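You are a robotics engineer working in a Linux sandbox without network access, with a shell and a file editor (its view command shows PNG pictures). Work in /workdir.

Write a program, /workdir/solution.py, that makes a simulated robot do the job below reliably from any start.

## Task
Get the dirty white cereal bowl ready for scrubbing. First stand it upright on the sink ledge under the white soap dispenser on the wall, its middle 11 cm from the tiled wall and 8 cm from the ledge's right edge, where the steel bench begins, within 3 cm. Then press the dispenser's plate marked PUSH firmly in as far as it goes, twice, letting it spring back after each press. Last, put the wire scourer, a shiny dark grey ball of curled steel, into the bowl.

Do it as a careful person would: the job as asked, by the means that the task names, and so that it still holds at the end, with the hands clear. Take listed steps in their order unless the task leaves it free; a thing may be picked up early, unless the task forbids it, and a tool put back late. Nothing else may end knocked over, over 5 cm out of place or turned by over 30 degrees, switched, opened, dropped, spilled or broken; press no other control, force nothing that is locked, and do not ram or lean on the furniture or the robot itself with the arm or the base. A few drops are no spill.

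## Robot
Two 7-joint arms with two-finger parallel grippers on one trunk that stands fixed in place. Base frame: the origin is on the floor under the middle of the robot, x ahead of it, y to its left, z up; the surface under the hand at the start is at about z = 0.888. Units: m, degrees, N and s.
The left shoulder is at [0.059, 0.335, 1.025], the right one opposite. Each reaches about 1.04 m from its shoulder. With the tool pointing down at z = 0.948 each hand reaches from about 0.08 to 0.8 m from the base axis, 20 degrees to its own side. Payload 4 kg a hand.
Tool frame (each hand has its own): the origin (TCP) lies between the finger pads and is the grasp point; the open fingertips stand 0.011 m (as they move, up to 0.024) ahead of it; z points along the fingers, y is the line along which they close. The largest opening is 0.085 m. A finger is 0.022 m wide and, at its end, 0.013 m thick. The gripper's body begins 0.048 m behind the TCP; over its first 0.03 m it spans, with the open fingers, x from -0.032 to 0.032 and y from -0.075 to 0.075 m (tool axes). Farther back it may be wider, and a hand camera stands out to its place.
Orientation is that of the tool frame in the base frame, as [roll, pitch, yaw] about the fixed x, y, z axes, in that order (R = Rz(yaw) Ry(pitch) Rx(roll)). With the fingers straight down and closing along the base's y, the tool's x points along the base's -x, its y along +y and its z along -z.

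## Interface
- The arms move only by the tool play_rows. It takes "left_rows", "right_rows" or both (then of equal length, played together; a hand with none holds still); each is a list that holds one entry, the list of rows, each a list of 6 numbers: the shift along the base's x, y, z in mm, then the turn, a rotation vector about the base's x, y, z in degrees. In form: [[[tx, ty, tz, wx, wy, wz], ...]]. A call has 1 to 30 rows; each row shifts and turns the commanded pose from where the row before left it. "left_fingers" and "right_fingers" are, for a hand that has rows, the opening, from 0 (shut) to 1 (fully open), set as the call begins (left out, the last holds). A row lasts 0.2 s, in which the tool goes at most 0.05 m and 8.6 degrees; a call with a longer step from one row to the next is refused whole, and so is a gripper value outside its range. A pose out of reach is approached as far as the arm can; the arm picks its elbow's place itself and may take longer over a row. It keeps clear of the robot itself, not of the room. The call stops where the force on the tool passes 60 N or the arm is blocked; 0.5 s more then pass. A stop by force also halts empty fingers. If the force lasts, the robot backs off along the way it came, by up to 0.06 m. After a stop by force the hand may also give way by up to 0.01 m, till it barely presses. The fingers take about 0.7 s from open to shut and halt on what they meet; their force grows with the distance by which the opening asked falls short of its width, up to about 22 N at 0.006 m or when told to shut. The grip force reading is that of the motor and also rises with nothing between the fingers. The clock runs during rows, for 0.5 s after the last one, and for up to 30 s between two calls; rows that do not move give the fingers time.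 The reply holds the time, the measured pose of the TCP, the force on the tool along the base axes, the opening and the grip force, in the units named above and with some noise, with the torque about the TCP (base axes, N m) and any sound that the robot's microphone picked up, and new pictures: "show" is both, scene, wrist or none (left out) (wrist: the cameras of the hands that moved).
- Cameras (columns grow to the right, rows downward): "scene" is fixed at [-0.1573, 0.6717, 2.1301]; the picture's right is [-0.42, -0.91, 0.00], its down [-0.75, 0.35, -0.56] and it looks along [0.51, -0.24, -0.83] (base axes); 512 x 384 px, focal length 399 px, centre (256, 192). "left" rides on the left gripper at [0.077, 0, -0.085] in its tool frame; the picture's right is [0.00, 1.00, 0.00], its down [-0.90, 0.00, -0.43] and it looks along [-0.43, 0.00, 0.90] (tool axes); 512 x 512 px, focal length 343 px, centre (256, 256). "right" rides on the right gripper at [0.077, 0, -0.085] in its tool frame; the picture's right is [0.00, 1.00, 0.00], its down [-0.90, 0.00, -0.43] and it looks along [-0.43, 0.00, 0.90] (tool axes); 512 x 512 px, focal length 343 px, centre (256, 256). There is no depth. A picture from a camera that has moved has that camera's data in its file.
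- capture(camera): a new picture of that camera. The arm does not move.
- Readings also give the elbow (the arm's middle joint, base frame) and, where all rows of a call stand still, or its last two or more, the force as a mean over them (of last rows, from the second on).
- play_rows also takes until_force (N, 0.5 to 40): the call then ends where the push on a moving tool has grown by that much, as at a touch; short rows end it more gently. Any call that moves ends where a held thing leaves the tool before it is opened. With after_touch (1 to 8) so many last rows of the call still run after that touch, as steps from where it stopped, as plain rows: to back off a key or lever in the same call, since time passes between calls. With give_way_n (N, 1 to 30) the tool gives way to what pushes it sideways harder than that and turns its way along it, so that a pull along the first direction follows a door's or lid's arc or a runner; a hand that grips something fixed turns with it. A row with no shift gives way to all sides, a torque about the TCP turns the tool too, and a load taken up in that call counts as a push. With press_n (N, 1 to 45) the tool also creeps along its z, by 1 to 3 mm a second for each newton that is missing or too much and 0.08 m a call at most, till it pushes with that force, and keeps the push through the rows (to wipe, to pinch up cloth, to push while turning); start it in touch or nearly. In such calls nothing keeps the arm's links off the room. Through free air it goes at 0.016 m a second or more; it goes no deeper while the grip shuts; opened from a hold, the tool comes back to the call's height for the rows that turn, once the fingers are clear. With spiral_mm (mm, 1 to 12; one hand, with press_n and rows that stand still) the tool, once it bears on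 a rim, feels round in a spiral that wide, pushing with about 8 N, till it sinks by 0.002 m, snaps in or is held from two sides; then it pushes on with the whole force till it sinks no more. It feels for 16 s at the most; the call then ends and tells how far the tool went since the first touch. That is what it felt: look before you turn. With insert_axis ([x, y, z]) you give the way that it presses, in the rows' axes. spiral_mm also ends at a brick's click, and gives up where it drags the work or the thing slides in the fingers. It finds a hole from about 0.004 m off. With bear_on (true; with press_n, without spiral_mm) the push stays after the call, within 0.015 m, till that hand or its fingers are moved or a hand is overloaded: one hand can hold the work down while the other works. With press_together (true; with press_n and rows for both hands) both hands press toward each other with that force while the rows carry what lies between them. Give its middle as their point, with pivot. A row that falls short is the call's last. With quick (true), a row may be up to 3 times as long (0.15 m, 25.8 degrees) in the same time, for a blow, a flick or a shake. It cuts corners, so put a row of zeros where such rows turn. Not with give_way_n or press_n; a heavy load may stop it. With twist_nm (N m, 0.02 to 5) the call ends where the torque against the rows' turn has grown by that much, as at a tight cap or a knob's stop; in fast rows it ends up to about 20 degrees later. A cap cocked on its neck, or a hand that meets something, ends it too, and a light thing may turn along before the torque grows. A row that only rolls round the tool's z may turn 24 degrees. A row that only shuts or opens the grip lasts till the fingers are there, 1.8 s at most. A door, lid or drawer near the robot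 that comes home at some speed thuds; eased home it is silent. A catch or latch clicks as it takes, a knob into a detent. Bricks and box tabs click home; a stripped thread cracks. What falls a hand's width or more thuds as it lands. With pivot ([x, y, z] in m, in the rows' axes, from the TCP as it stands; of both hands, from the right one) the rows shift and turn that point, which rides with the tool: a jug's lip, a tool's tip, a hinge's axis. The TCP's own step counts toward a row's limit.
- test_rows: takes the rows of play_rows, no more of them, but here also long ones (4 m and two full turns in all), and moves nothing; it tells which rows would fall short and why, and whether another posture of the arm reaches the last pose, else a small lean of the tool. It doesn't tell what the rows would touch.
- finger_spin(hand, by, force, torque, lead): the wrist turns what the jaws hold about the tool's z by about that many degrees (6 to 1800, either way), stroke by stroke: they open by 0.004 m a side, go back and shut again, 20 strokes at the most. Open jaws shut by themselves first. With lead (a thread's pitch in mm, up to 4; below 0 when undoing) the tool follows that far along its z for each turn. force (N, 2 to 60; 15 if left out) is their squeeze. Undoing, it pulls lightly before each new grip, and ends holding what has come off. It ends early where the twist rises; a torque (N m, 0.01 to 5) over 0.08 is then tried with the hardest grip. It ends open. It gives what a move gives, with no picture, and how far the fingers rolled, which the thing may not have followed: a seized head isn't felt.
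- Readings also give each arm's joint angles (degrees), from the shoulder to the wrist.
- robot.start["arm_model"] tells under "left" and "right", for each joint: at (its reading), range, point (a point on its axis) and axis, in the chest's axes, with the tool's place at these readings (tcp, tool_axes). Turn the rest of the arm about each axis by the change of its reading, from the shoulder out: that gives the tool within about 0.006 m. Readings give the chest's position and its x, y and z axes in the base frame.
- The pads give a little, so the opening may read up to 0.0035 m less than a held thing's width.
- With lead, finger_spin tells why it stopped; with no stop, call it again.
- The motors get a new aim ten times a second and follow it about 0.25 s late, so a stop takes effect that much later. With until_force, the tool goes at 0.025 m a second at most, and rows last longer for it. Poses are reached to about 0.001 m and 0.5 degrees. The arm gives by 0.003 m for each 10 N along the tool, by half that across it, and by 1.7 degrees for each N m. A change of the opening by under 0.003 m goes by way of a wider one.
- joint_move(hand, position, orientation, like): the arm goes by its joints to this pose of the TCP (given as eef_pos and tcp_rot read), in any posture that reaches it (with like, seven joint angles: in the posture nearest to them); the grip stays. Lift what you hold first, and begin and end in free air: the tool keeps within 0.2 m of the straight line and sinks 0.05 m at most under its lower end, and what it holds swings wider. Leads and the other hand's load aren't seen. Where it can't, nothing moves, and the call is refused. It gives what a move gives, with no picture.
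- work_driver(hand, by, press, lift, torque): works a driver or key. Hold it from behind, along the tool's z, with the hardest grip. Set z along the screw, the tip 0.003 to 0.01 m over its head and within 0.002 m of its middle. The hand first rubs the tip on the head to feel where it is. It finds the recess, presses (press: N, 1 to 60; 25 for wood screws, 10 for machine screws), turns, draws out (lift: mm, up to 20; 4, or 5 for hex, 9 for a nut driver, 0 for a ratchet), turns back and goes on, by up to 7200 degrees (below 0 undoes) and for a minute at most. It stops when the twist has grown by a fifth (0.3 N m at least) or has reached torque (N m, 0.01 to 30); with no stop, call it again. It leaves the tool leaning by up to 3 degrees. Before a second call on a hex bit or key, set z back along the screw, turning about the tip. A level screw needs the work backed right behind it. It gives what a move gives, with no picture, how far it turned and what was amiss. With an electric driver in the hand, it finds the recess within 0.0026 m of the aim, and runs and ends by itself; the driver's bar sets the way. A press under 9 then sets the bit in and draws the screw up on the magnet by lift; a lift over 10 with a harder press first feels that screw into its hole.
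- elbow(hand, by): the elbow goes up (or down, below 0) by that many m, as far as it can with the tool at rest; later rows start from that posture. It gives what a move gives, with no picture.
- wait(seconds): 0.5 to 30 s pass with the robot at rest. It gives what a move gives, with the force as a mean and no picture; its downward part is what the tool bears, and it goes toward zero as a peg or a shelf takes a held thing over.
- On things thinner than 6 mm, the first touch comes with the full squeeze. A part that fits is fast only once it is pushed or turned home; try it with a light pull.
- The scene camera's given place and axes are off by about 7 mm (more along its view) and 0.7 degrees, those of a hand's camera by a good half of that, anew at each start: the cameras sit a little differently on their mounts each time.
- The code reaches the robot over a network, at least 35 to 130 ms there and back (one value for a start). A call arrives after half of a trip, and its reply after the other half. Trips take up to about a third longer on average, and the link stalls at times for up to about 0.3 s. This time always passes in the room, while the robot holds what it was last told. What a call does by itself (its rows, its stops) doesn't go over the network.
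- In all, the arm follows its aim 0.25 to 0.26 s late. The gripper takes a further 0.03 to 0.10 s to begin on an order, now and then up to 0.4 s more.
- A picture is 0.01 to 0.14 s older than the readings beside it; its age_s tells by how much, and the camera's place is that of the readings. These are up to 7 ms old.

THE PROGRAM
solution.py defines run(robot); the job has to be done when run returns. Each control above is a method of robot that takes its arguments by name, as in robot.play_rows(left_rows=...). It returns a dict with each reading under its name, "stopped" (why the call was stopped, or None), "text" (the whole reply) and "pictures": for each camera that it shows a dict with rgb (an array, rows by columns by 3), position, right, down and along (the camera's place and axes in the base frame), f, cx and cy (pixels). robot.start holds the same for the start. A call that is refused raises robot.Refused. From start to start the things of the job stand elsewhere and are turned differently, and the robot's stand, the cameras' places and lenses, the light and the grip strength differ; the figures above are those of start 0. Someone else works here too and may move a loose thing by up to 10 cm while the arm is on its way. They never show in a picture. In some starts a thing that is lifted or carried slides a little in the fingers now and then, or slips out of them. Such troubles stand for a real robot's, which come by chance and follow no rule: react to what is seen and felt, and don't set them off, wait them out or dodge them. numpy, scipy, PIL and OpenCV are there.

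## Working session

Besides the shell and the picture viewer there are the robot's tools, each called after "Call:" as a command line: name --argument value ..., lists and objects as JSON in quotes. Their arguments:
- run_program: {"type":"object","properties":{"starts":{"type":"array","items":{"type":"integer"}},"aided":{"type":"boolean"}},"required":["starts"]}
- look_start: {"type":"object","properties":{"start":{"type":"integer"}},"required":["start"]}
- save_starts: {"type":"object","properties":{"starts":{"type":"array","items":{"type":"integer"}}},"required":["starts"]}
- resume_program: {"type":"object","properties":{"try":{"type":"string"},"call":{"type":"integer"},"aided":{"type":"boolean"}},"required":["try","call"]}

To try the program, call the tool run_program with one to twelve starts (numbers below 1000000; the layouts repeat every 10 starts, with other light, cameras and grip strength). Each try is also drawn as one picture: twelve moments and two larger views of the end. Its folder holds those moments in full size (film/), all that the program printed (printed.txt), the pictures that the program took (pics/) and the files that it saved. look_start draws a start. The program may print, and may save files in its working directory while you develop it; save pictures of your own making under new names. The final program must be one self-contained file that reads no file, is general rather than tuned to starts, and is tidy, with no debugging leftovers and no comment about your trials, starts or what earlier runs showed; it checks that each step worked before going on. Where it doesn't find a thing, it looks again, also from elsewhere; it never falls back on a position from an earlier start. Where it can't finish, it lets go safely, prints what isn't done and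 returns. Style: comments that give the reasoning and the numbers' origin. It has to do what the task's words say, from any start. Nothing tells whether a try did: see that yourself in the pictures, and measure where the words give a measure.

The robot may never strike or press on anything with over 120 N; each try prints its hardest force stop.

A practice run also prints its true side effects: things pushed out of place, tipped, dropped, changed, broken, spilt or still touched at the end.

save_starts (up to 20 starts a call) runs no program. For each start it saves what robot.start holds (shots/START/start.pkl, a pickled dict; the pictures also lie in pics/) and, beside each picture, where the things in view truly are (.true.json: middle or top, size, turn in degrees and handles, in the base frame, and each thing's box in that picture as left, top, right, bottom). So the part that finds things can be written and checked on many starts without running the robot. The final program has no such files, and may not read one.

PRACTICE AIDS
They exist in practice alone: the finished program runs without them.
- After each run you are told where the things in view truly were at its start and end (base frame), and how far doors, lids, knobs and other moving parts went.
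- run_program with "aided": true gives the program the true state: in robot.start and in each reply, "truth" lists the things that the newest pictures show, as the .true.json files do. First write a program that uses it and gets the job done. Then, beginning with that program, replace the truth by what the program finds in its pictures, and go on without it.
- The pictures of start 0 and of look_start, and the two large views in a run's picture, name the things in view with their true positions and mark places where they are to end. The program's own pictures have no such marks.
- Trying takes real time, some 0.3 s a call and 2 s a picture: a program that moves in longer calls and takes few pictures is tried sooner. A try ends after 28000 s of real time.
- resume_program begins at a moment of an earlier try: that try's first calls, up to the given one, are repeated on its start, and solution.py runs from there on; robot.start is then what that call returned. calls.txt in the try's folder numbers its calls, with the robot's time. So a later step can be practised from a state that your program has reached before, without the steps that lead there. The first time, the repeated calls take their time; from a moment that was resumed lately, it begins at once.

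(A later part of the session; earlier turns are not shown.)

```bash
cd /workdir && wc -l src/sol.py && cat src/sol.py | sed -n 1,420p
```

```text
840 src/sol.py
"""Gets the dirty cereal bowl ready for scrubbing, with the left arm and its hand camera.

The program measures the tiled wall, the seam between ledge and bench and the plate marked PUSH,
stands the bowl under the dispenser, presses the plate twice and lays the wire scourer into the
bowl. It looks again just before each grasp and checks each step before the next.

Lengths are in m and angles in degrees. Places in the room are given as (out, left, z): out from
the wall, left of the seam, and above the floor.
"""
import contextlib
import itertools

import cv2
import numpy as np
from scipy.ndimage import gaussian_filter1d, map_coordinates
from scipy.optimize import minimize
from scipy.spatial.transform import Rotation

UP = np.array([0.0, 0.0, 1.0])
REST = np.zeros(6)      # a row that stands still

# From the task and the robot's description.
GOAL_OUT, GOAL_LEFT, GOAL_TOLERANCE = 0.11, 0.08, 0.03
BENCH_Z = 0.888
SHOULDER = np.array([0.059, 0.335, 1.025])
MOUNT = np.array([0.077, 0.0, -0.085])
FULL_OPENING = 0.085

# The arm's build: the wrist lies 0.31 behind the TCP, and the elbow's range keeps it between 0.27
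# and 0.735 from the shoulder. The limits here leave a margin to both.
WRIST_BACK, WRIST_NEAR, WRIST_FAR = 0.31, 0.32, 0.728

# The measures of the sink and of the things themselves.
LEDGE_Z, BASIN_Z = 0.880, 0.60
BASIN_OUT, BASIN_LEFT = (0.135, 0.59), (0.175, 0.79)
BOWL_RADIUS, BOWL_HEIGHT = 0.075, 0.068
BALL_RADIUS, BALL_RISE = 0.038, 0.025      # the scourer is flattened: its middle lies this high
PLATE_STROKE = 0.012

# At this height the hand and its load pass over bowl and rack, and its camera under the tap.
TRAVEL_Z = 1.02
ATTEMPTS = 6


class Hitch(Exception):
    """Something slipped, moved, blocked the arm or wasn't seen. The step may be tried again."""


# ---------------------------------------------------------------- geometry

def level(heading):
    """The level unit vector at this angle from the base's x."""
    return np.array([np.cos(np.radians(heading)), np.sin(np.radians(heading)), 0.0])


def aim(heading, dip, roll=0):
    """The tool pointing along a heading, dipped below level. At roll 0 the camera is on top."""
    ahead = Rotation.from_matrix([[0, 0, 1], [0, -1, 0], [1, 0, 0]])
    return Rotation.from_euler("ZYX", [heading, dip, roll], degrees=True) * ahead


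def behind(place, turn, distance):
    """The place that lies this far back along the tool's axis."""
    return place - turn.apply([0, 0, distance])


def wrist_reach(place, turn):
    return np.linalg.norm(behind(place, turn, WRIST_BACK) - SHOULDER)


def apart(first, second):
    """The distance between two places as seen from above."""
    return np.linalg.norm((first - second)[:2])


def plane(origin, first, firsts, second, seconds):
    """A grid of points: rows step along the first direction, columns along the second."""
    return origin + firsts[:, None, None] * first + seconds[None, :, None] * second


class Room:
    """The sink's frame, hung on a point at the wall's foot and on the heading toward the wall."""

    def __init__(self, corner, yaw):
        self.corner, self.yaw = corner, yaw
        self.axes = np.array([-level(yaw), level(yaw + 90), UP])

    def point(self, out, left, z):
        return self.corner + np.array([out, left, z]) @ self.axes

    def pose(self, out, left, z, heading, dip):
        return self.point(out, left, z), aim(self.yaw + heading, dip)

    def measure(self, points):
        return np.moveaxis((points - self.corner) @ self.axes.T, -1, 0)

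    def over_basin(self, points):
        """How far the points lie within the basin's outline; below 0 outside it."""
        out, left, _ = self.measure(points)
        return np.min([out - BASIN_OUT[0], BASIN_OUT[1] - out,
                       left - BASIN_LEFT[0], BASIN_LEFT[1] - left], axis=0)


# ---------------------------------------------------------------- seeing

def blur(image, sigma):
    return cv2.GaussianBlur(image, (0, 0), sigma)


def sample(image, pixels):
    return map_coordinates(image, [pixels[..., 1], pixels[..., 0]], order=1, mode="nearest")


def ramp(values, zero_at, one_at):
    return np.clip((values - zero_at) / (one_at - zero_at), 0, 1)


def dark_lines(image, size):
    """How much darker than its surroundings each stroke is that is thinner than size."""
    return cv2.morphologyEx(image, cv2.MORPH_BLACKHAT, np.ones(size, np.uint8))


def climb(score, guess, step):
    """The summit of score next to guess, to a tenth of step, and its height."""
    simplex = guess + np.vstack([np.zeros(len(guess)), np.eye(len(guess)) * step])
    fit = minimize(lambda x: -score(x), guess, method="Nelder-Mead",
                   options=dict(initial_simplex=simplex, xatol=np.min(step) / 10, fatol=np.inf))
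    return fit.x, -fit.fun


class View:
    """A picture of the hand camera, with the hand's state when it was taken."""

    def __init__(self, picture, hand):
        self.rgb = np.asarray(picture["rgb"], np.float32)
        # Steps in the logarithm are ratios of brightness, which light and exposure leave alone.
        # The 10 keeps the grain of black parts from counting.
        self.log = np.log(self.rgb.mean(axis=2) + 10)
        self.axes = np.array([picture[key] for key in ("right", "down", "along")], float)
        self.focal = picture["f"]
        self.centre = np.array([picture["cx"], picture["cy"]]) - 0.5
        self.tcp, self.turn, self.opening = hand.tcp, hand.turn, hand.opening
        self.mount = hand.mount

    @property
    def eye(self):
        return self.tcp + self.turn.apply(self.mount)

    def project(self, points):
        q = (points - self.eye) @ self.axes.T
        return self.centre + self.focal * q[..., :2] / np.maximum(q[..., 2:], 1e-3)

    def at_height(self, pixels, z):
        """Where the pixels' rays come down to the height z."""
        rays = (pixels - self.centre) / self.focal @ self.axes[:2] + self.axes[2]
        return self.eye + rays * (z - self.eye[2]) / np.minimum(rays[..., 2:], -1e-3)

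    def flatten(self, image, points, outside=0):
        """The image as it falls on a grid of points in the room."""
        pixels = self.project(points).astype(np.float32)
        return cv2.remap(image, pixels, None, cv2.INTER_LINEAR, borderValue=outside)


def find_mount(views):
    """Where the camera really sits on the tool, from pictures with the fingers fully open.

    It is off by about as much as the fingers have to spare beside the scourer. The black rubber
    pads (22 x 37.5 x 2 mm, ending 11 mm ahead of the TCP) are at a known place in every picture,
    so the camera is shifted till their outline lies on edges from dark to light.
    """
    view = views[0]
    image = blur(np.mean([v.log for v in views], axis=0), 1.0)
    y = view.opening / 2
    outline = np.array([[0.011, y + 0.002, -0.0265], [0.011, y + 0.002, 0.011],
                        [0.011, y, 0.011], [-0.011, y, 0.011], [-0.011, y, -0.0265]])
    edges, normals = [], []
    for side in (-1, 1):
        corners = view.tcp + view.turn.apply(outline * [1, side, 1])
        for a, b in (corners[0:2], corners[2:4], corners[3:5]):
            du, dv = view.project(b) - view.project(a)
            edges.append(a + np.linspace(0.1, 0.9, 15)[:, None] * (b - a))
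            normals.append([1.5 * side * np.array([-dv, du]) / np.hypot(du, dv)])
    edges, normals = np.array(edges), np.array(normals)

    def contrast(shifts):
        pixels = view.project(edges - view.turn.apply(shifts)[..., None, None, :])
        step = sample(image, pixels + normals) - sample(image, pixels - normals)
        return np.tanh(step / 0.6).mean(axis=(-1, -2))

    shifts = np.array(list(itertools.product(np.linspace(-0.018, 0.018, 31), repeat=3)))
    shift, score = climb(contrast, shifts[np.argmax(contrast(shifts))], 0.0005)
    note("mount", score, shift)
    return view.mount + shift if score > 0.45 else view.mount


def find_wall(views):
    """The tiled wall, as a Room hung on it, from two views side by side.

    Its heading is the one at which the grout lines between the courses run level, its distance the
    one at which the upright grout lines of both views fall together.
    """
    middle = np.mean([view.eye[1] for view in views])
    # The tiles are in plain view between the steel upstand (0.98) and the dispenser's foot (1.14).
    heights, across = np.arange(1.0, 1.14, 0.002), np.arange(-0.25, 0.25, 0.002)

    def grout(x, yaw, size):
        points = plane(np.array([x, middle, 0]), UP, heights, level(yaw + 90), across)
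        return [blur(np.minimum(dark_lines(view.flatten(view.log, points), size), 0.5), 1.0) for view in views]

    def levelness(yaw):
        return sum(lines.mean(axis=1).var() for lines in grout(0.9, yaw, (7, 1)))

    def agreement(x):
        a, b = grout(x, yaw, (1, 7))
        return np.sum(a * b) / (np.linalg.norm(a) * np.linalg.norm(b) + 1e-9)

    yaw = max(np.arange(-12, 12, 0.25), key=levelness)
    x = max(np.arange(0.75, 1.1, 0.001), key=agreement)
    note("wall", agreement(x), np.array([x, yaw]))
    return Room(np.array([x, middle, 0]), yaw) if agreement(x) > 0.4 else None


def find_plate(views, room):
    """The middle of the word PUSH: the point before the wall at which all views read it."""
    canvas = np.zeros((200, 500), np.uint8)
    cv2.putText(canvas, "PUSH", (40, 150), cv2.FONT_HERSHEY_SIMPLEX, 4, 255, 16)
    x, y, w, h = cv2.boundingRect(canvas)
    # At 1 mm a pixel: dark lettering of 43 x 12 mm with blank plate around it.
    word = cv2.resize(canvas[y:y + h, x:x + w], (43, 12), interpolation=cv2.INTER_AREA)
    word = -blur(np.pad(word, 10).astype(np.float32), 1.0)
    word = (word - word.mean()) / (word.std() * word.size)

    heights, rights = np.arange(1.35, 1.0, -0.001), np.arange(-0.3, 0.3, 0.001)
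    best, plate = 0.0, None
    for out in np.arange(0.06, 0.15, 0.002):
        points = plane(room.point(out, 0, 0), UP, heights, level(room.yaw - 90), rights)
        match = 1.0
        for view in views:
            flat = blur(view.flatten(view.log, points), 1.0)
            mean, square = (cv2.blur(image, word.shape[::-1]) for image in (flat, flat * flat))
            # The floor under the spread keeps blank parts from correlating by chance.
            spread = np.sqrt(np.abs(square - mean ** 2) + 0.02 ** 2)
            match = np.minimum(match, cv2.filter2D(flat, -1, word) / spread)
        if match.max() > best:
            best, plate = match.max(), points[np.unravel_index(np.argmax(match), match.shape)]
    note("plate", best, plate)
    return plate if best > 0.6 else None


def find_seam(views, room, plate):
    """The room hung on the seam, the thin dark joint where the bench begins.

    The goal is both under the dispenser and GOAL_LEFT from the seam, which tells where to seek
    it and keeps out the sink's moulding to its left and the rack's wires to its right.
    """
    lefts = room.measure(plate)[1] - GOAL_LEFT + np.arange(-GOAL_TOLERANCE, GOAL_TOLERANCE, 0.001)
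    outs = np.arange(0.04, 0.4, 0.002) - GOAL_OUT

    def darkness(view, slant):
        points = plane(room.point(GOAL_OUT, 0, BENCH_Z), -level(room.yaw + slant), outs, room.axes[1], lefts)
        lines = dark_lines(blur(view.flatten(view.log, points), 1.0), (1, 7))
        return np.minimum(lines, 0.1).mean(axis=0)

    # The camera's own tilt slants the line a little in each view. Most views have to agree on it.
    best = [np.max([darkness(view, slant) for slant in np.arange(-3, 3.1, 0.25)], axis=0) for view in views]
    score = np.median(gaussian_filter1d(best, 2.0), axis=0)
    seam = room.point(0, lefts[np.argmax(score)], 0)
    note("seam", score.max(), seam)
    return Room(seam, room.yaw) if score.max() > 0.02 else None


def find_bowl(view, expected=None):
    """The middle of the upright bowl's rim: a level circle of its size, lighter within than without.

    The size tells it from the plate and the ramekin, the closed sharp edge from glare on steel.
    """
    cell = 0.002
    spokes = np.array([level(angle) for angle in range(0, 360, 6)])
    points = plane(UP * (LEDGE_Z + BOWL_HEIGHT), level(0), np.arange(0.1, 1.1, cell),
                   level(90), np.arange(-0.3, 1.0, cell))
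    flat = view.flatten(blur(view.log, 1.0), points, np.nan)
    votes = np.zeros_like(flat)
    for spoke in spokes[:, :2]:
        inner, outer = (np.roll(flat, -np.round(spoke * radius / cell).astype(int), (0, 1))
                        for radius in (BOWL_RADIUS - 0.003, BOWL_RADIUS + 0.003))
        votes += np.nan_to_num(np.tanh((inner - outer) / 0.2))
    guesses = [points[np.unravel_index(np.argmax(votes), votes.shape)]]
    if expected is not None:
        guesses.append(expected)

    def fit(guess):
        # The lip is about 4 mm wide, however many pixels that makes from here.
        width = max(0.004 * view.focal / np.linalg.norm(guess - view.eye), 4)
        image = blur(view.log, width / 4)

        def contrast(centre):
            # Glare can be lighter than the bowl, so here a step either way counts, as far as it
            # is across the rim and not along it.
            rim = view.project(centre + BOWL_RADIUS * spokes)
            along = np.roll(rim, 1, 0) - np.roll(rim, -1, 0)
            along *= width / 2 / np.linalg.norm(along, axis=1, keepdims=True)
            across, along = (np.abs(sample(image, rim + step) - sample(image, rim - step))
                             for step in (along[:, ::-1] * [1, -1], along))
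            return np.tanh((across - along) / 0.15).mean()

        around = guess + np.array(list(itertools.product(np.arange(-3, 4) * cell, repeat=3)))
        return climb(contrast, max(around, key=contrast), cell / 2)

    centre, score = max(map(fit, guesses), key=lambda found: found[1])
    note("bowl", score, centre)
    # Up close the fingers hide part of the rim, so less will do to confirm an expected place.
    enough = 0.4 if expected is not None and apart(centre, expected) < 0.01 else 0.6
    return centre if score > enough and abs(centre[2] - LEDGE_Z - BOWL_HEIGHT) < 0.02 else None


def scourer_maps(view, zoom):
    """For each pixel of the zoomed picture: how much it looks like curled steel (0 to 1), how free
    of colour it is (0 to 1), and the logarithm of its brightness with the sparkle taken out.

    Curls have edges in all directions (unlike seams and rims), no colour (unlike the cloth and the
    green pads) and gaps darker than most of the picture (unlike print and glare).
    """
    rgb = cv2.resize(view.rgb, None, fx=zoom, fy=zoom, interpolation=cv2.INTER_AREA)
    grey = blur(np.log(rgb.mean(axis=2) + 10), 0.7)
    du, dv = np.gradient(grey)
    uu, vv, uv = (blur(product, 2.5) for product in (du * du, dv * dv, du * dv))
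    curly = np.sqrt(np.abs((uu + vv) / 2 - np.hypot((uu - vv) / 2, uv)))
    tint = np.log(blur(rgb, 1.5) + 10)
    tint -= tint.mean(axis=2, keepdims=True)
    # The picture is mostly steel, so its median tint is the camera's colour cast.
    plain = ramp(np.linalg.norm(tint - np.median(tint, axis=(0, 1)), axis=2), 0.25, 0.12)
    shade = blur(cv2.erode(grey, np.ones((3, 3), np.uint8)), 1.5)
    return ramp(curly, 0.015, 0.06) * plain * ramp(np.median(grey) - shade, 0.0, 0.35), plain, shade


def find_scourer(view, room):
    """The scourer's middle, on the worktop or the basin's floor.

    From above it is a lone disc, curly throughout. Its underside, which a fall may turn up, is a
    bare dark disc with a sharp edge. Either must have the size that the ball would show there.
    """
    def radius_at(places):
        return view.focal * BALL_RADIUS / ((places - view.eye) @ view.axes[2])

    def ring(image, share):
        return np.array([cv2.remap(image, pixels + step, None, cv2.INTER_LINEAR, borderMode=cv2.BORDER_REPLICATE)
                         for step in share * size * spokes[::2]])

    spokes = np.array([level(angle)[:2] for angle in range(0, 360, 15)], np.float32)
    size = 22       # pictures are zoomed to this radius, at which a curl is still a pixel thick
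    best, ball, upturned = 0.0, None, False
    for radius in np.geomspace(16, 100, 13):
        zoom = size / radius
        wire, plain, shade = scourer_maps(view, zoom)
        pixels = np.dstack(np.indices(wire.shape, np.float32)[::-1])
        wire = blur(wire, 3.5)
        inside = ring(wire, 0.6)
        curly = (inside.mean(axis=0) + inside.min(axis=0)) / 2 - ring(wire, 1.4).mean(axis=0)
        # The drain's plug is a dark disc too, but it has a bright handle in its middle.
        around = ring(shade, 1.25)
        bare = (ramp(around - ring(shade, 0.8), 0.05, 0.3).mean(axis=0) * ring(plain, 0.6).mean(axis=0)
                * ramp(np.median(around, axis=0) - shade, 0.1, 0.3) * ramp(wire, 0.45, 0.15))
        score = np.maximum(curly, bare - 0.15)
        top, low = (view.at_height((pixels + 0.5) / zoom - 0.5, z + BALL_RISE) for z in (LEDGE_Z, BASIN_Z))
        falls = room.over_basin(top) > BALL_RADIUS
        places = np.where(falls[..., None], low, top)
        score *= (np.abs(radius_at(places) / radius - 1) < 0.1) & (~falls | (room.over_basin(low) > 0))
        peak = np.unravel_index(np.argmax(score), score.shape)
        if score[peak] > best:
            best, ball, upturned = score[peak], places[peak], score[peak] > curly[peak]
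    if best < 0.65:
        note("scourer" + "-up" * int(upturned), best, ball)
        return None

    # The disc's edge gives its middle more finely than its body does.
    size = 36
    zoom = size / radius_at(ball)
    wire, _, shade = scourer_maps(view, zoom)
    body = -shade if upturned else blur(wire, 2.0)

    def contrast(circle):
        inner, outer = (sample(body, circle[:2] + (circle[2] + step) * spokes) for step in (-4, 4))
        return np.mean(np.tanh((inner - outer) / 0.4) if upturned else inner - outer)

    circle, _ = climb(contrast, np.append((view.project(ball) + 0.5) * zoom - 0.5, size), 1.5)
    ball = view.at_height((circle[:2] + 0.5) / zoom - 0.5, ball[2])
    note("scourer" + "-up" * int(upturned), best, ball)
    return ball


# ---------------------------------------------------------------- moving

class Hand:
    """The left hand, moved along straight lines."""

    def __init__(self, robot):
        self.robot, self.reading, self.mount = robot, robot.start, MOUNT
        self.view = View(robot.start["pictures"]["left"], self)

    @property
    def tcp(self):
        return np.array(self.reading["left_eef_pos"])

    @property
    def turn(self):
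        return Rotation.from_euler("xyz", self.reading["left_tcp_rot"], degrees=True)

    @property
    def opening(self):
        return self.reading["left_opening"]

    @property
    def force(self):
        return np.array(self.reading["left_wrist_force"])

    def look(self):
        # A picture is up to 0.14 s older than its readings, so the arm first comes to rest.
        self.play([REST], show="wrist")
        self.view = View(self.reading["pictures"]["left"], self)
        return self.view
```

```bash
cd /workdir && sed -n 420,800p src/sol.py
```

```text
        return self.view

    def call(self, control, **arguments):
        """Calls one of the robot's controls. True if a touch that was asked for ended it."""
        try:
            self.reading = control(**arguments)
        except self.robot.Refused as refusal:
            raise Hitch(refusal) from refusal
        why = self.reading["stopped"]
        if why and "as much as was asked" not in why:
            raise Hitch(why.split(";")[0])
        return bool(why)

    def play(self, rows, **options):
        """Plays rows (mm and degrees), 30 to a call, up to the first touch."""
        rows = np.array(rows, float).tolist()
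        return any(self.call(self.robot.play_rows, left_rows=[rows[first:first + 30]], **options)
                   for first in range(0, len(rows), 30))

    def move(self, *poses, step=0.035, **options):
        """Goes through the poses, step m and 7 degrees a row at most. True if it touched."""
        rows, place, turn = [], self.tcp, self.turn
        for next_place, next_turn in poses:
            shift, spin = next_place - place, (next_turn * turn.inv()).as_rotvec(degrees=True)
            count = int(max(np.linalg.norm(shift) / step, np.linalg.norm(spin) / 7)) + 1
            rows += [np.append(1000 * shift, spin) / count] * count
            place, turn = next_place, next_turn
        if self.play(rows, **options):
            return True
        if np.linalg.norm(self.tcp - place) > 0.015 or np.degrees((turn * self.turn.inv()).magnitude()) > 8:
            raise Hitch("the arm fell short of a pose")
        return False

    def grip(self, opening):
        """Sets the fingers to an opening in m; the rows at rest give them their 0.7 s."""
        self.play([REST] * 3, left_fingers=opening / FULL_OPENING)

    def unwind(self):
        """Turns back the four rolling joints if they have wound up, before one meets its limit.

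        At the pose chosen the upper arm stands upright and the wrist is straight. The axes of
        these joints then pair up, so the hand stays in place while they turn.
        """
        if np.any(np.abs(self.reading["left_joint angles"][::2]) > [60, 60, 130, 130]):
            with contextlib.suppress(Hitch):
                self.move((np.array([0.57, SHOULDER[1], 1.12]), aim(0, 30)))
            self.call(self.robot.elbow, hand="left", by=0.3)
            self.call(self.robot.joint_move, hand="left", position=self.reading["left_eef_pos"],
                      orientation=self.reading["left_tcp_rot"], like=[0, 0, 0, 125, 0, 0, 0])


class Job:
    def __init__(self, robot):
        self.hand = Hand(robot)
        self.views = [self.hand.view]
        self.room = self.plate = self.goal = self.bowl = None
        self.release = None     # while something is held, the opening that frees it

    # ------------------------------------------------------------ the room

    def turn_camera_forward(self):
        """Spins the hanging hand, the way that unwinds the last joint, till its camera leads.

        Meanwhile it sinks, so that the wrist is under the wall shelf before it goes forward.
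        """
        hand = self.hand
        x, y, _ = hand.turn.apply([1, 0, 0])
        spin = min(np.array([-360, 0, 360]) - np.degrees(np.arctan2(y, x)),
                   key=lambda angle: abs(hand.reading["left_joint angles"][6] - angle))
        hand.play([np.array([0, 0, 1000 * (1.18 - hand.tcp[2]), 0, 0, spin]) / 30] * 30, left_fingers=1)

    def survey(self):
        """Finds wall, plate and seam from two viewpoints, or else from two others."""
        self.bowl = find_bowl(self.hand.view)
        self.turn_camera_forward()
        for y in (0.33, 0.22, 0.40):
            pair = []
            for side in (-0.07, 0.07):
                # From here the picture spans the dispenser's foot, the tiles and the ledge.
                self.hand.move((np.array([0.52, y + side, 1.20]), aim(0, 23)))
                pair.append(self.hand.look())
            self.views += pair
            self.hand.mount = find_mount(self.views)
            for view in self.views:
                view.mount = self.hand.mount
            wall = find_wall(pair)
            self.plate = find_plate(pair, wall) if wall else None
            self.room = find_seam([self.views[0]] + pair, wall, self.plate) if self.plate is not None else None
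            if self.room:
                # The extra 4 mm keep the bowl's foot well off the sink's raised edge at the seam.
                self.goal = self.room.point(GOAL_OUT, GOAL_LEFT + 0.004, LEDGE_Z + BOWL_HEIGHT)
                return
        raise Hitch("the wall, the dispenser or the ledge's edge was not found")

    def lookout_over(self, place):
        """The pose that points at a place on the worktop from 24 cm, which shows it above the
        fingers. It is steep near the robot, for reach, and flat near the wall, under the shelf."""
        turn = aim(self.room.yaw, np.interp(self.room.measure(place)[0], [0.2, 0.55], [45, 80]))
        return behind(place, turn, 0.24), turn

    def ledge_lookouts(self):
        """Three overlapping views along the ledge and one over the bench beside it."""
        return [self.lookout_over(self.room.point(out, left, LEDGE_Z + BOWL_HEIGHT))
                for out, left in ((0.13, 0.1), (0.31, 0.1), (0.49, 0.1), (0.49, -0.1))]

    def search(self, find, lookouts, name):
        for lookout in lookouts:
            self.hand.move(lookout, left_fingers=0 if self.release else 1)
            place = find(self.hand.look())
            if place is not None:
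                return place
        raise Hitch(f"the {name} was not found")

    def above_basin(self, z):
        """The basin's middle, which keeps the hand 14 cm from the tap's spout."""
        return self.room.point(0.40, 0.47, z)

    def withdraw(self):
        """Backs out along the tool's axis and up to where the way to any lookout is free."""
        hand = self.hand
        place, turn = hand.tcp, hand.turn
        if place[2] < LEDGE_Z - 0.03:
            hand.move((behind(place, turn, 0.04), turn), (self.above_basin(LEDGE_Z), turn))
        elif place[2] < TRAVEL_Z - 0.005:
            fall = -turn.apply([0, 0, 1])[2]
            hand.move((behind(place, turn, (TRAVEL_Z - place[2]) / fall), turn))
        out, left, z = self.room.measure(hand.tcp)
        if left > 0.3 and (out < 0.35 or z < TRAVEL_Z - 0.02):
            hand.move((self.above_basin(TRAVEL_Z), turn))

    def let_go(self):
        self.hand.grip(self.release)
        self.release = None
        self.withdraw()

    def recover(self):
        """Sets down what the fingers still hold, on whatever is below, and frees the arm."""
        hand = self.hand
        if self.release is None:
            self.withdraw()
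        else:
            if hand.opening > 0.003:
                floor = BASIN_Z if self.room.over_basin(hand.tcp) > 0.06 else LEDGE_Z
                with contextlib.suppress(Hitch):
                    hand.move((np.append(hand.tcp[:2], floor + 0.035), hand.turn), step=0.005, until_force=3)
            self.let_go()
        hand.unwind()

    def attempt(self, step):
        """Runs a step, and after a hitch recovers and runs it again."""
        for _ in range(ATTEMPTS):
            try:
                return step()
            except Hitch as hitch:
                print(f"Hitch: {hitch}.")
                self.recover()
        raise Hitch(f"{ATTEMPTS} attempts failed")

    # ------------------------------------------------------------ the bowl

    def rim_grip(self, bowl, side):
        """The pose that pinches the rim at this bearing from the bowl's middle.

        The fingers lean 20 degrees, as the bowl's wall does, so the bowl stays level in them.
        The TCP is on that wall 12 mm below the lip, where its radius is 69 mm.
        """
        return bowl + 0.069 * level(side) - 0.012 * UP, aim(side + 180, 70, -90)

    def grip_side(self, bowl):
        """The side of the rim that faces the room, or one more to the left if that is too near
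        the shoulder to be reached. The rack stands on the right."""
        for side in self.room.yaw + np.arange(170, 80, -10):
            if wrist_reach(*self.rim_grip(bowl, side)) > WRIST_NEAR:
                break
        return side

    def look_for_bowl(self):
        last = [] if self.bowl is None else [self.lookout_over(self.bowl)]
        self.bowl = self.search(lambda view: find_bowl(view, self.bowl), last + self.ledge_lookouts(), "bowl")

    def pick_bowl(self):
        hand = self.hand
        side = self.grip_side(self.bowl)
        # Someone may have moved the bowl, so it is looked at twice more on the way in. At the
        # second look the fingertips are 2 cm above the rim.
        for distance in (0.11, 0.05):
            place, turn = self.rim_grip(self.bowl, side)
            hand.move((behind(place, turn, distance), turn), left_fingers=0.55)
            seen = find_bowl(hand.look(), self.bowl)
            moved = seen is None or apart(seen, self.bowl) > 0.025
            self.bowl = self.bowl if seen is None else seen
            if moved:
                raise Hitch("the bowl is no longer where it was")
        place, turn = self.rim_grip(self.bowl, side)
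        hand.move((behind(place, turn, 0.04), turn))
        if hand.move((place, turn), step=0.005, until_force=6):
            raise Hitch("a finger came down on the bowl")
        self.release = 0.042
        hand.grip(0)
        # Flat pads on the curved wall stay about 11 mm apart.
        if not 0.004 < hand.opening < 0.02:
            raise Hitch("the fingers did not close on the bowl's rim")
        return side

    def carry_bowl(self, side):
        """Along the ledge, only 25 mm above it: a bowl that slips out lands whole and upright."""
        hand, room = self.hand, self.room
        lift, last_side = 0.025 * UP, self.grip_side(self.goal)
        goal = np.append(self.goal[:2], self.bowl[2])
        hand.move((hand.tcp + lift, hand.turn), step=0.008)
        # First over to the goal's line, so that the way along it passes the rack.
        out, _, z = room.measure(self.bowl)
        line = room.point(out, GOAL_LEFT + 0.01, z)
        hand.move(*[self.rim_grip(line + share * (goal - line) + lift, side + share * (last_side - side))
                    for share in np.linspace(0, 1, 5)], step=0.02)
        if hand.opening < 0.003:
            raise Hitch("the bowl slipped out")
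        self.bowl = goal
        if not hand.move(self.rim_grip(goal - 0.02 * UP, last_side), step=0.003, until_force=4):
            raise Hitch("the ledge was not felt under the bowl")
        self.let_go()

    def bowl_at_goal(self):
        self.look_for_bowl()
        # Half the tolerance is left for the error of the measurement.
        return apart(self.bowl, self.goal) < GOAL_TOLERANCE / 2

    def place_bowl(self):
        if not self.bowl_at_goal():
            self.carry_bowl(self.pick_bowl())
            if not self.bowl_at_goal():
                raise Hitch("the bowl is not at its place")

    # ------------------------------------------------------------ the dispenser

    def before_plate(self, distance):
        return self.plate - distance * level(self.room.yaw), aim(self.room.yaw, 0)

    def press_plate(self):
        hand, ahead = self.hand, level(self.room.yaw)

        def push(distance):
            """Shifts the aim ahead, 3 mm a row at most, and gives the force once at rest."""
            count = int(np.ceil(abs(distance) / 0.003))
            hand.play([np.append(1000 * distance / count * ahead, [0, 0, 0])] * count + [REST] * 4)
            return -hand.force @ ahead

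        hand.move(self.before_plate(0.12), left_fingers=0)
        # The shut fingertips are 24 mm ahead of the TCP, so this leaves 20 mm of air.
        hand.move(self.before_plate(0.044))
        if not hand.move(self.before_plate(0), step=0.002, until_force=3):
            raise Hitch("the plate was not felt")
        touch = hand.tcp
        # The spring holds about 9 N at the end of its stroke. 25 N is well past that, and each
        # 3 mm more only bends the arm by 10 N.
        force = push(PLATE_STROKE)
        while force < 25 and (hand.tcp - touch) @ ahead < 3 * PLATE_STROKE:
            force = push(0.003)
        travel = (hand.tcp - touch) @ ahead
        # Back by the arm's bend and half the stroke: a plate that springs back is still felt there.
        spring = push(-0.0003 * (force - 5) - PLATE_STROKE / 2)
        note("press", force, np.array([travel, spring, (hand.tcp - touch) @ ahead]))
        hand.move(self.before_plate(0.044), step=0.005)
        hand.move(self.before_plate(0.12))
        if force < 25 or travel < PLATE_STROKE / 3:
            raise Hitch("the plate did not go in to its stop")
        if spring < 1:
            raise Hitch("the plate did not spring back")

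    # ------------------------------------------------------------ the scourer

    def back_ledge_grip(self, ball):
        """The tool's turn, the TCP's offset and the ball's thickness between the fingers, for a
        scourer among the cleaning things behind the basin.

        The hand comes from over the basin, the one free side; a heading of 40 passes between the
        bottles and the cupboard. It dips as far as the arm's reach allows, up to 36, beyond which
        the fingertips would meet what stands behind the ball.
        """
        for dip in range(36, 20, -1):
            turn = aim(self.room.yaw + 40, dip)
            if wrist_reach(behind(ball, turn, 0.008), turn) < WRIST_FAR:
                break
        # The TCP stops 8 mm short of the ball's middle: deep enough for a firm hold.
        short = turn.apply([0, 0, -0.008])
        if self.room.over_basin(ball) > -0.012:
            # It overhangs the basin. One finger goes under it and one over it, which leaves alone
            # what lies to either side. The lower one leans left, away from the rim.
            return aim(self.room.yaw + 40, dip, -76), short, 0.058
        # From both sides, with the finger that is over the ledge raised.
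        return aim(self.room.yaw + 40, dip, -10), short + 0.006 * UP, 0.070

    def open_grip(self, ball):
        """The same for a scourer that lies free: a steep grasp, in reach, that keeps clear of the
        basin's sides, the wall with its dispenser and the bowl."""
        # The hand as balls (x, y, z, radius in the tool frame) at the fingertips, the knuckles,
        # the camera and along the wrist.
        parts = np.array([[0, 0.048, 0.005, 0.012], [0, -0.048, 0.005, 0.012], [0, 0.055, -0.06, 0.025],
                          [0, -0.055, -0.06, 0.025], [0.07, 0, -0.09, 0.04], [0, 0, -0.15, 0.05],
                          [0, 0, -0.23, 0.05], [0, 0, -WRIST_BACK, 0.06]])
        bearing = np.degrees(np.arctan2(*(ball - SHOULDER)[1::-1]))
        best, choice = -np.inf, None
        for swing, dip, roll in itertools.product(range(-30, 31, 15), range(40, 81, 5), range(-75, 76, 15)):
            turn = aim(bearing + swing, dip, roll)
            if not WRIST_NEAR < wrist_reach(ball, turn) < WRIST_FAR:
                continue
            points = ball + turn.apply(parts[:, :3])
            out, _, z = self.room.measure(points)
            gaps = np.min([np.maximum(z - LEDGE_Z, self.room.over_basin(points)),
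                           out - np.where(z > 1.0, 0.12, 0.03),
                           np.linalg.norm(points - self.bowl + 0.02 * UP, axis=1) - BOWL_RADIUS], axis=0)
            # Each mm of gap up to 15 is worth 30 degrees of deviation from the plain grasp.
            worth = 30000 * np.minimum(gaps - parts[:, 3], 0.015).sum() - abs(swing) - abs(roll) - abs(dip - 70)
            if worth > best:
                best, choice = worth, turn
        if choice is None:
            raise Hitch("the scourer is out of reach")
        # The fingertips end 24 mm ahead of the TCP when shut, and must stay off the floor.
        return choice, 0.004 * UP, 0.070

    def look_for_scourer(self):
        def find(view):
            return find_scourer(view, self.room)

        # Starting from the dispenser, the elbow stays ahead of the shoulder on the way over.
        self.hand.move(self.before_plate(0.12))
        # Behind the basin, then down into its far and its near half.
        lookouts = [self.room.pose(*pose) for pose in
                    ((0.40, 0.49, 1.06, 42, 27), (0.40, 0.42, 1.04, 25, 50), (0.48, 0.42, 1.08, 25, 75))]
        with contextlib.suppress(Hitch):
            return self.search(find, lookouts, "scourer")
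        self.hand.unwind()
        return self.search(find, self.ledge_lookouts(), "scourer")

    def pick_scourer(self, ball):
        hand = self.hand
        out, left, z = self.room.measure(ball)
        on_back_ledge = z > LEDGE_Z and out < 0.22 and left > 0.3
        turn, offset, thickness = self.back_ledge_grip(ball) if on_back_ledge else self.open_grip(ball)
        if z < LEDGE_Z:
            hand.move((self.above_basin(TRAVEL_Z), turn), (self.above_basin(LEDGE_Z), turn))
        for distance in (0.13, 0.06):
            hand.move((behind(ball + offset, turn, distance), turn), left_fingers=0.080 / FULL_OPENING)
            seen = find_scourer(hand.look(), self.room)
            if seen is None or np.linalg.norm(seen - ball) > 0.03:
                raise Hitch("the scourer is no longer where it was")
            ball = seen
        hand.move((behind(ball + offset, turn, 0.05), turn))
        if hand.move((ball + offset, turn), step=0.004, until_force=6):
            raise Hitch("a finger met something beside the scourer")
        self.release = 0.078
        self.ease_out(thickness)
        # The ball squeezes to 10 mm or more.
        if hand.opening < 0.004:
            raise Hitch("the fingers closed on nothing")

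    def ease_out(self, thickness):
        """Closes in stages while drawing back and up, and squeezes only once the ball is free.

        The fingertips advance as they close and the soft ball bulges; either would push it into
        what stands behind it.
        """
        hand = self.hand
        back = hand.turn.apply([0, 0, -1]) * [1, 1, 0]
        back /= np.linalg.norm(back)
        # The opening as a share of the ball's thickness, then the mm back and up.
        for share, away, rise in ((1.03, 0, 0), (0.9, 1, 2), (0.76, 2, 5), (0.62, 4, 5)):
            row = np.append(away * back + rise * UP, [0, 0, 0]) / 2
            hand.play([row, row], left_fingers=share * thickness / FULL_OPENING)
        hand.move((hand.tcp + 0.025 * back + 0.02 * UP, hand.turn), step=0.006)
        for opening in (0.021, 0.010):
            hand.play([REST], left_fingers=opening / FULL_OPENING)
        hand.grip(0)

    def deliver_scourer(self):
        hand, room = self.hand, self.room
        self.withdraw()
        hand.move(room.pose(0.33, 0.16, 1.04, 10, 48))
        self.look_for_bowl()
        if hand.opening < 0.004:
            raise Hitch("the scourer slipped out")
```

```bash
cd /workdir && sed -n 800,1300p src/sol.py
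```

```text
            raise Hitch("the scourer slipped out")
        out, left, z = room.measure(self.bowl)
        # The camera stands 14 cm above the TCP and the dispenser hangs 20 cm above the rim, so
        # the hand comes in low and at a slant. At the rim's height the ball meets the bottom.
        hand.move(room.pose(out + 0.04, left, z + 0.06, 0, 50), step=0.02)
        hand.move(room.pose(out + 0.01, left, z, 0, 50), step=0.005, until_force=4)
        self.let_go()

    def in_bowl(self, ball):
        return ball is not None and apart(ball, self.bowl) < BOWL_RADIUS - BALL_RADIUS / 2

    def place_scourer(self):
        ball = self.look_for_scourer()
        if not self.in_bowl(ball):
            self.pick_scourer(ball)
            self.deliver_scourer()
            self.look_for_bowl()
            if not self.in_bowl(find_scourer(self.hand.view, self.room)):
                raise Hitch("the scourer is not in the bowl")

    def finish(self):
        """Makes sure that the bowl is still at its place, and takes the hand well clear."""
        self.place_bowl()
        self.hand.move(self.room.pose(0.36, 0.10, 1.16, 0, 40))


def run(robot):
    job = Job(robot)
    to_do = {"the bowl under the dispenser": job.place_bowl,
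             "the first press": job.press_plate,
             "the second press": job.press_plate,
             "the scourer into the bowl": job.place_scourer,
             "the last check of the bowl's place": job.finish}
    try:
        job.survey()
        for name, step in list(to_do.items()):
            job.attempt(step)
            del to_do[name]
        print("Done.")
    except Hitch as hitch:
        print(f"Stopped: {hitch}. Not done: {'; '.join(to_do)}.")
```

```bash
cd /workdir && cat t_sc3.py; echo ------; cat mkds2.py; echo ------; cat src/dev.py; echo -----; cat src/drop.py; echo ----; cat tl.py; echo ----; cat ed.py; ls runs | tail -40
```

```text
import sys; sys.path.insert(0,'/workdir')
from tl import *; import sol,time
from multiprocessing import Pool
cv2.setNumThreads(1)
D=pickle.load(open('tmp/ds2.pkl','rb')); last=[]
sol.note=lambda k,s,v: last.append((k,s,v))
def one(i):
    d,v,room,c=D[i]; t=time.process_time(); sol.find_scourer(v,room); return last[-1]+(time.process_time()-t,)
R=Pool(2).map(one,range(len(D))); hit={}; bad=[]
for (d,v,room,c),(k,s,p,t) in zip(D,R):
    e=1e3 if c is None or p is None else sol.apart(p,c)*1000
    where='none' if c is None else 'basin' if c[2]<.7 else 'corner' if c[1]>.8 else 'bowl' if c[2]>.908 else 'ledge'
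    if e<30: hit.setdefault((where,k),[]).append((round(float(s),2),round(e)))
    else:
        px=None if c is None else v.project(c); vis=px is not None and (px>25).all() and (px<487).all()
        hit.setdefault(('MISS' if vis else 'false',k),[]).append((round(float(s),2),d[-2:]+'@%.0f'%v.t))
    if (e<30 and s<.7) or (e>=30 and s>.55): bad.append((v,p,s,e))
for k,x in sorted(hit.items()): x.sort(); print(k,len(x),x[-6:] if k[0]=='false' else x[:9],'' if k[0] in('false','MISS') else 'maxerr %d'%max(a[1] for a in x))
print('cpu',np.mean([r[3] for r in R]))
for v,p,s,e in bad:
    cv2.circle(v.rgb,tuple(int(x) for x in v.project(p)),12,(0,255,0) if e<30 else (255,0,0),2); cv2.putText(v.rgb,'%.2f'%s,(380,30),0,1,(255,255,0),2)
if bad: montage([b[0] for b in bad[:12]],6,.6)
------
import sys; sys.path.insert(0,'/workdir')
from tl import *; import sol
out=[]
for d in sorted(sum([glob.glob(f'runs/{n}_*') for n in sys.argv[1:]],[])):
    vs=logviews(sol,d[5:]); seam=[v for v in vs if 'dish soap dispenser push pad' in v.truth][0].truth['dish soap dispenser push pad']['handles'][0]
    room=sol.Room(np.array([seam[0]+.104,seam[1]-.07,0]),0); on=False; poses=[]
    for v in vs:
        on|=v.tcp[1]>.6
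        if not on or v.opening<.06: continue
        c=np.array(v.truth['wire scourer']['centre']) if 'wire scourer' in v.truth else None
        key=(tuple(np.round(v.tcp/.02)),None if c is None else tuple(np.round(c,2)))
        if key in poses: continue
        poses.append(key); out.append((d[5:],v,room,c))
pickle.dump(out,open('tmp/ds2.pkl','wb')); print(len(out))
sel=[v for d,v,r,c in out if c is not None and d.startswith('016') and (c[2]<.7 or .85<c[2]<.91 and c[1]<.5)]
print(len(sel)); montage(sel[:18],6,.62)
------

# ======================= dev wrapper (never in the final program)
import pickle, time
LOG=[]; NOTES=[]; CUR={}
def _T(name):
    for t in CUR['hand'].reading.get('truth',[]):
        if t['name']==name: return t
def note(kind,score,val):
    ref=None
    if kind=='bowl' and _T('cereal bowl'): ref=np.array(_T('cereal bowl')['centre'])+[0,0,.034]
    if kind=='scourer' and _T('wire scourer'): ref=np.array(_T('wire scourer')['centre'])
    if kind=='plate': ref=CUR.get('pad')
    if kind=='seam' and 'pad' in CUR: ref=CUR['pad']*[1,1,0]+[.104,-.07,0]
    s=f'{kind} {score:.2f} '
    if val is None: s+='-'
    elif ref is not None: s+='e'+str(np.round((val-ref)*1000).astype(int).tolist())
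    else: s+=str(np.round(val,4).tolist())
    NOTES.append(f"{CUR['hand'].reading['time_s']:.0f}s "+s)
_View=View.__init__
def _vi(self,picture,hand):
    _View(self,picture,hand); CUR['hand']=hand
    LOG.append(dict(pic={k:(cv2.imencode('.png',np.asarray(v,np.uint8))[1] if k=='rgb' else v) for k,v in picture.items()},reading={k:v for k,v in hand.reading.items() if k not in('pictures','text','arm_model')},mount=hand.mount))
View.__init__=_vi
_call=Hand.call; CALLS=[]; SEEN={}
def _cl(self,control,**o):
    try: return _call(self,control,**o)
    finally:
        r=self.reading; n=len(o.pop('left_rows',[[]])[0]); CALLS.append(f"{r['time_s']:.1f} n{n} { {k[:6]:(round(v,2) if isinstance(v,float) else v) for k,v in o.items()} } p{r['left_eef_pos']} F{r['left_wrist_force']} op{r['left_opening']} q{[round(x) for x in r['left_joint angles']]} {(r['stopped'] or '')[:90]}")
Hand.call=_cl
_run=run
def run(robot):
    for t in robot.start.get('truth',[]):
        if 'push pad' in t['name']: CUR['pad']=np.array(t['handles'][0])
    t=time.process_time()
    try: _run(robot)
    finally:
        pickle.dump(LOG,open('log.pkl','wb')); open('notes.txt','w').write('\n'.join(NOTES)+'\n'); open('moves.txt','w').write('\n'.join(CALLS)+'\n')
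        print('cpu %.0f'%(time.process_time()-t),'sim',CUR['hand'].reading['time_s'])
-----

# ---- dev: drop the scourer on purpose, once
DROPS={0.38:('A',None),0.348:('B',(0.27,0.62,1.02,40,34,-76)),0.355:('C',(0.40,0.47,1.02,40,34,-76)),0.356:('D',(0.36,0.25,1.035,20,44,-20)),0.371:('E',(0.33,0.13,1.04,10,48,0)),0.4:('F',(0.28,0.085,1.118,0,45,0)),0.437:('G',(0.21,0.085,1.06,0,48,0)),0.545:('H',(0.38,0.36,1.03,30,40,-40))}
_deliver=Job.deliver_scourer; _find=find_scourer
def _dl(self):
    if 'dropped' in CUR: return _deliver(self)
    CUR['dropped']=1; h=self.hand; x=[t for t in h.robot.start['truth'] if t['name']=='cereal bowl'][0]['centre'][0]
    k,p=DROPS.get(round(x,3),('A',None))
    if p:
        if k!='B': self.withdraw()
        h.move((self.room.point(*p[:3]),aim(self.room.yaw+p[3],*p[4:])))
    h.grip(.08)
    if k in 'ABC': h.play([np.r_[-h.turn.apply([0,0,30]),0,0,0]]*2)
    h.grip(0); raise Hitch('dropped at '+k)
Job.deliver_scourer=_dl
def find_scourer(view,room):
    b=_find(view,room); t=_T('wire scourer')
    if t and 'dropped' in CUR:
        c=np.array(t['centre']); px=view.project(c)
        if 'told' not in CUR: CUR['told']=1; print('lies at',np.round(room.measure(c),3))
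        if CHEAT and (b is None or np.linalg.norm(b-c)>.03) and (px>40).all() and px[0]<470 and px[1]<330: print('(truth)',end=' '); return c
    return b
----
import pickle,json,glob,os,sys,cv2,numpy as np
from scipy.spatial.transform import Rotation as Rot
sys.path.insert(0,'/workdir/src')
np.set_printoptions(precision=4,suppress=True,linewidth=170)
def startview(E,s):
    st=pickle.load(open(f'/workdir/shots/{s}/start.pkl','rb'))
    return E.View(st['pictures']['left'],np.array(st['left_eef_pos']),Rot.from_euler('xyz',st['left_tcp_rot'],degrees=True),st['left_opening'])
def truth(s):
    T={}
    for c in ('scene','left','right'):
        for t in json.load(open(f'/workdir/shots/{s}/pics/000_{c}.true.json'))['things']: T.setdefault(t['name'],t)
    return T
class H: pass
def logviews(E,d):
    L=pickle.load(open(f'/workdir/runs/{d}/log.pkl','rb')); out=[]
    for l in L:
        r=l['reading']; h=H(); h.tcp=np.array(r['left_eef_pos']); h.turn=Rot.from_euler('xyz',r['left_tcp_rot'],degrees=True); h.opening=r['left_opening']; h.mount=L[-1]['mount']
        p=dict(l['pic']); p['rgb']=cv2.imdecode(p['rgb'],1); v=E.View(p,h); v.truth={}; v.all=r.get('truth',[]); v.t=r['time_s']
        for t in r.get('truth',[]): v.truth.setdefault(t['name'],t)
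        out.append(v)
    return out
def montage(vs,cols=4,sc=.6,name='tmp/m.png'):
    ims=[]
    for i,v in enumerate(vs):
        im=cv2.resize(v.rgb[:,:,::-1].astype(np.uint8),None,fx=sc,fy=sc,interpolation=cv2.INTER_AREA); cv2.putText(im,'%.0fs'%v.t,(4,16),0,.55,(0,255,255),2); ims.append(im)
    while len(ims)%cols: ims.append(ims[0]*0)
    cv2.imwrite('/workdir/'+name,np.vstack([np.hstack(ims[i:i+cols]) for i in range(0,len(ims),cols)]))
----
class Ed:
    def __init__(s,f='/workdir/src/sol.py'): s.f=f; s.s=open(f).read()
    def rep(s,a,b):
        assert s.s.count(a)==1,(s.s.count(a),a); s.s=s.s.replace(a,b)
    def between(s,a,b,new):
        assert s.s.count(a)==1,(s.s.count(a),a)
        i=s.s.index(a); j=s.s.index(b,i); s.s=s.s[:i]+new+s.s[j:]
    def save(s):
        open(s.f,'w').write(s.s); open('/workdir/solution.py','w').write(open('/workdir/src/sol.py').read()+open('/workdir/src/dev.py').read())
007_start13
007_start2
007_start3
007_start5
008_start0
008_start10
008_start3
009_start0
009_start10
009_start13
009_start2
009_start3
009_start5
010_start0
010_start2
011_start21
011_start23
011_start24
011_start25
011_start26
011_start27
011_start28
011_start29
012_start21
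013_start21
014_start0
014_start1
014_start3
015_start30
015_start32
015_start34
015_start35
015_start36
015_start37
016_start40
016_start41
016_start42
016_start43
016_start44
016_start46
```

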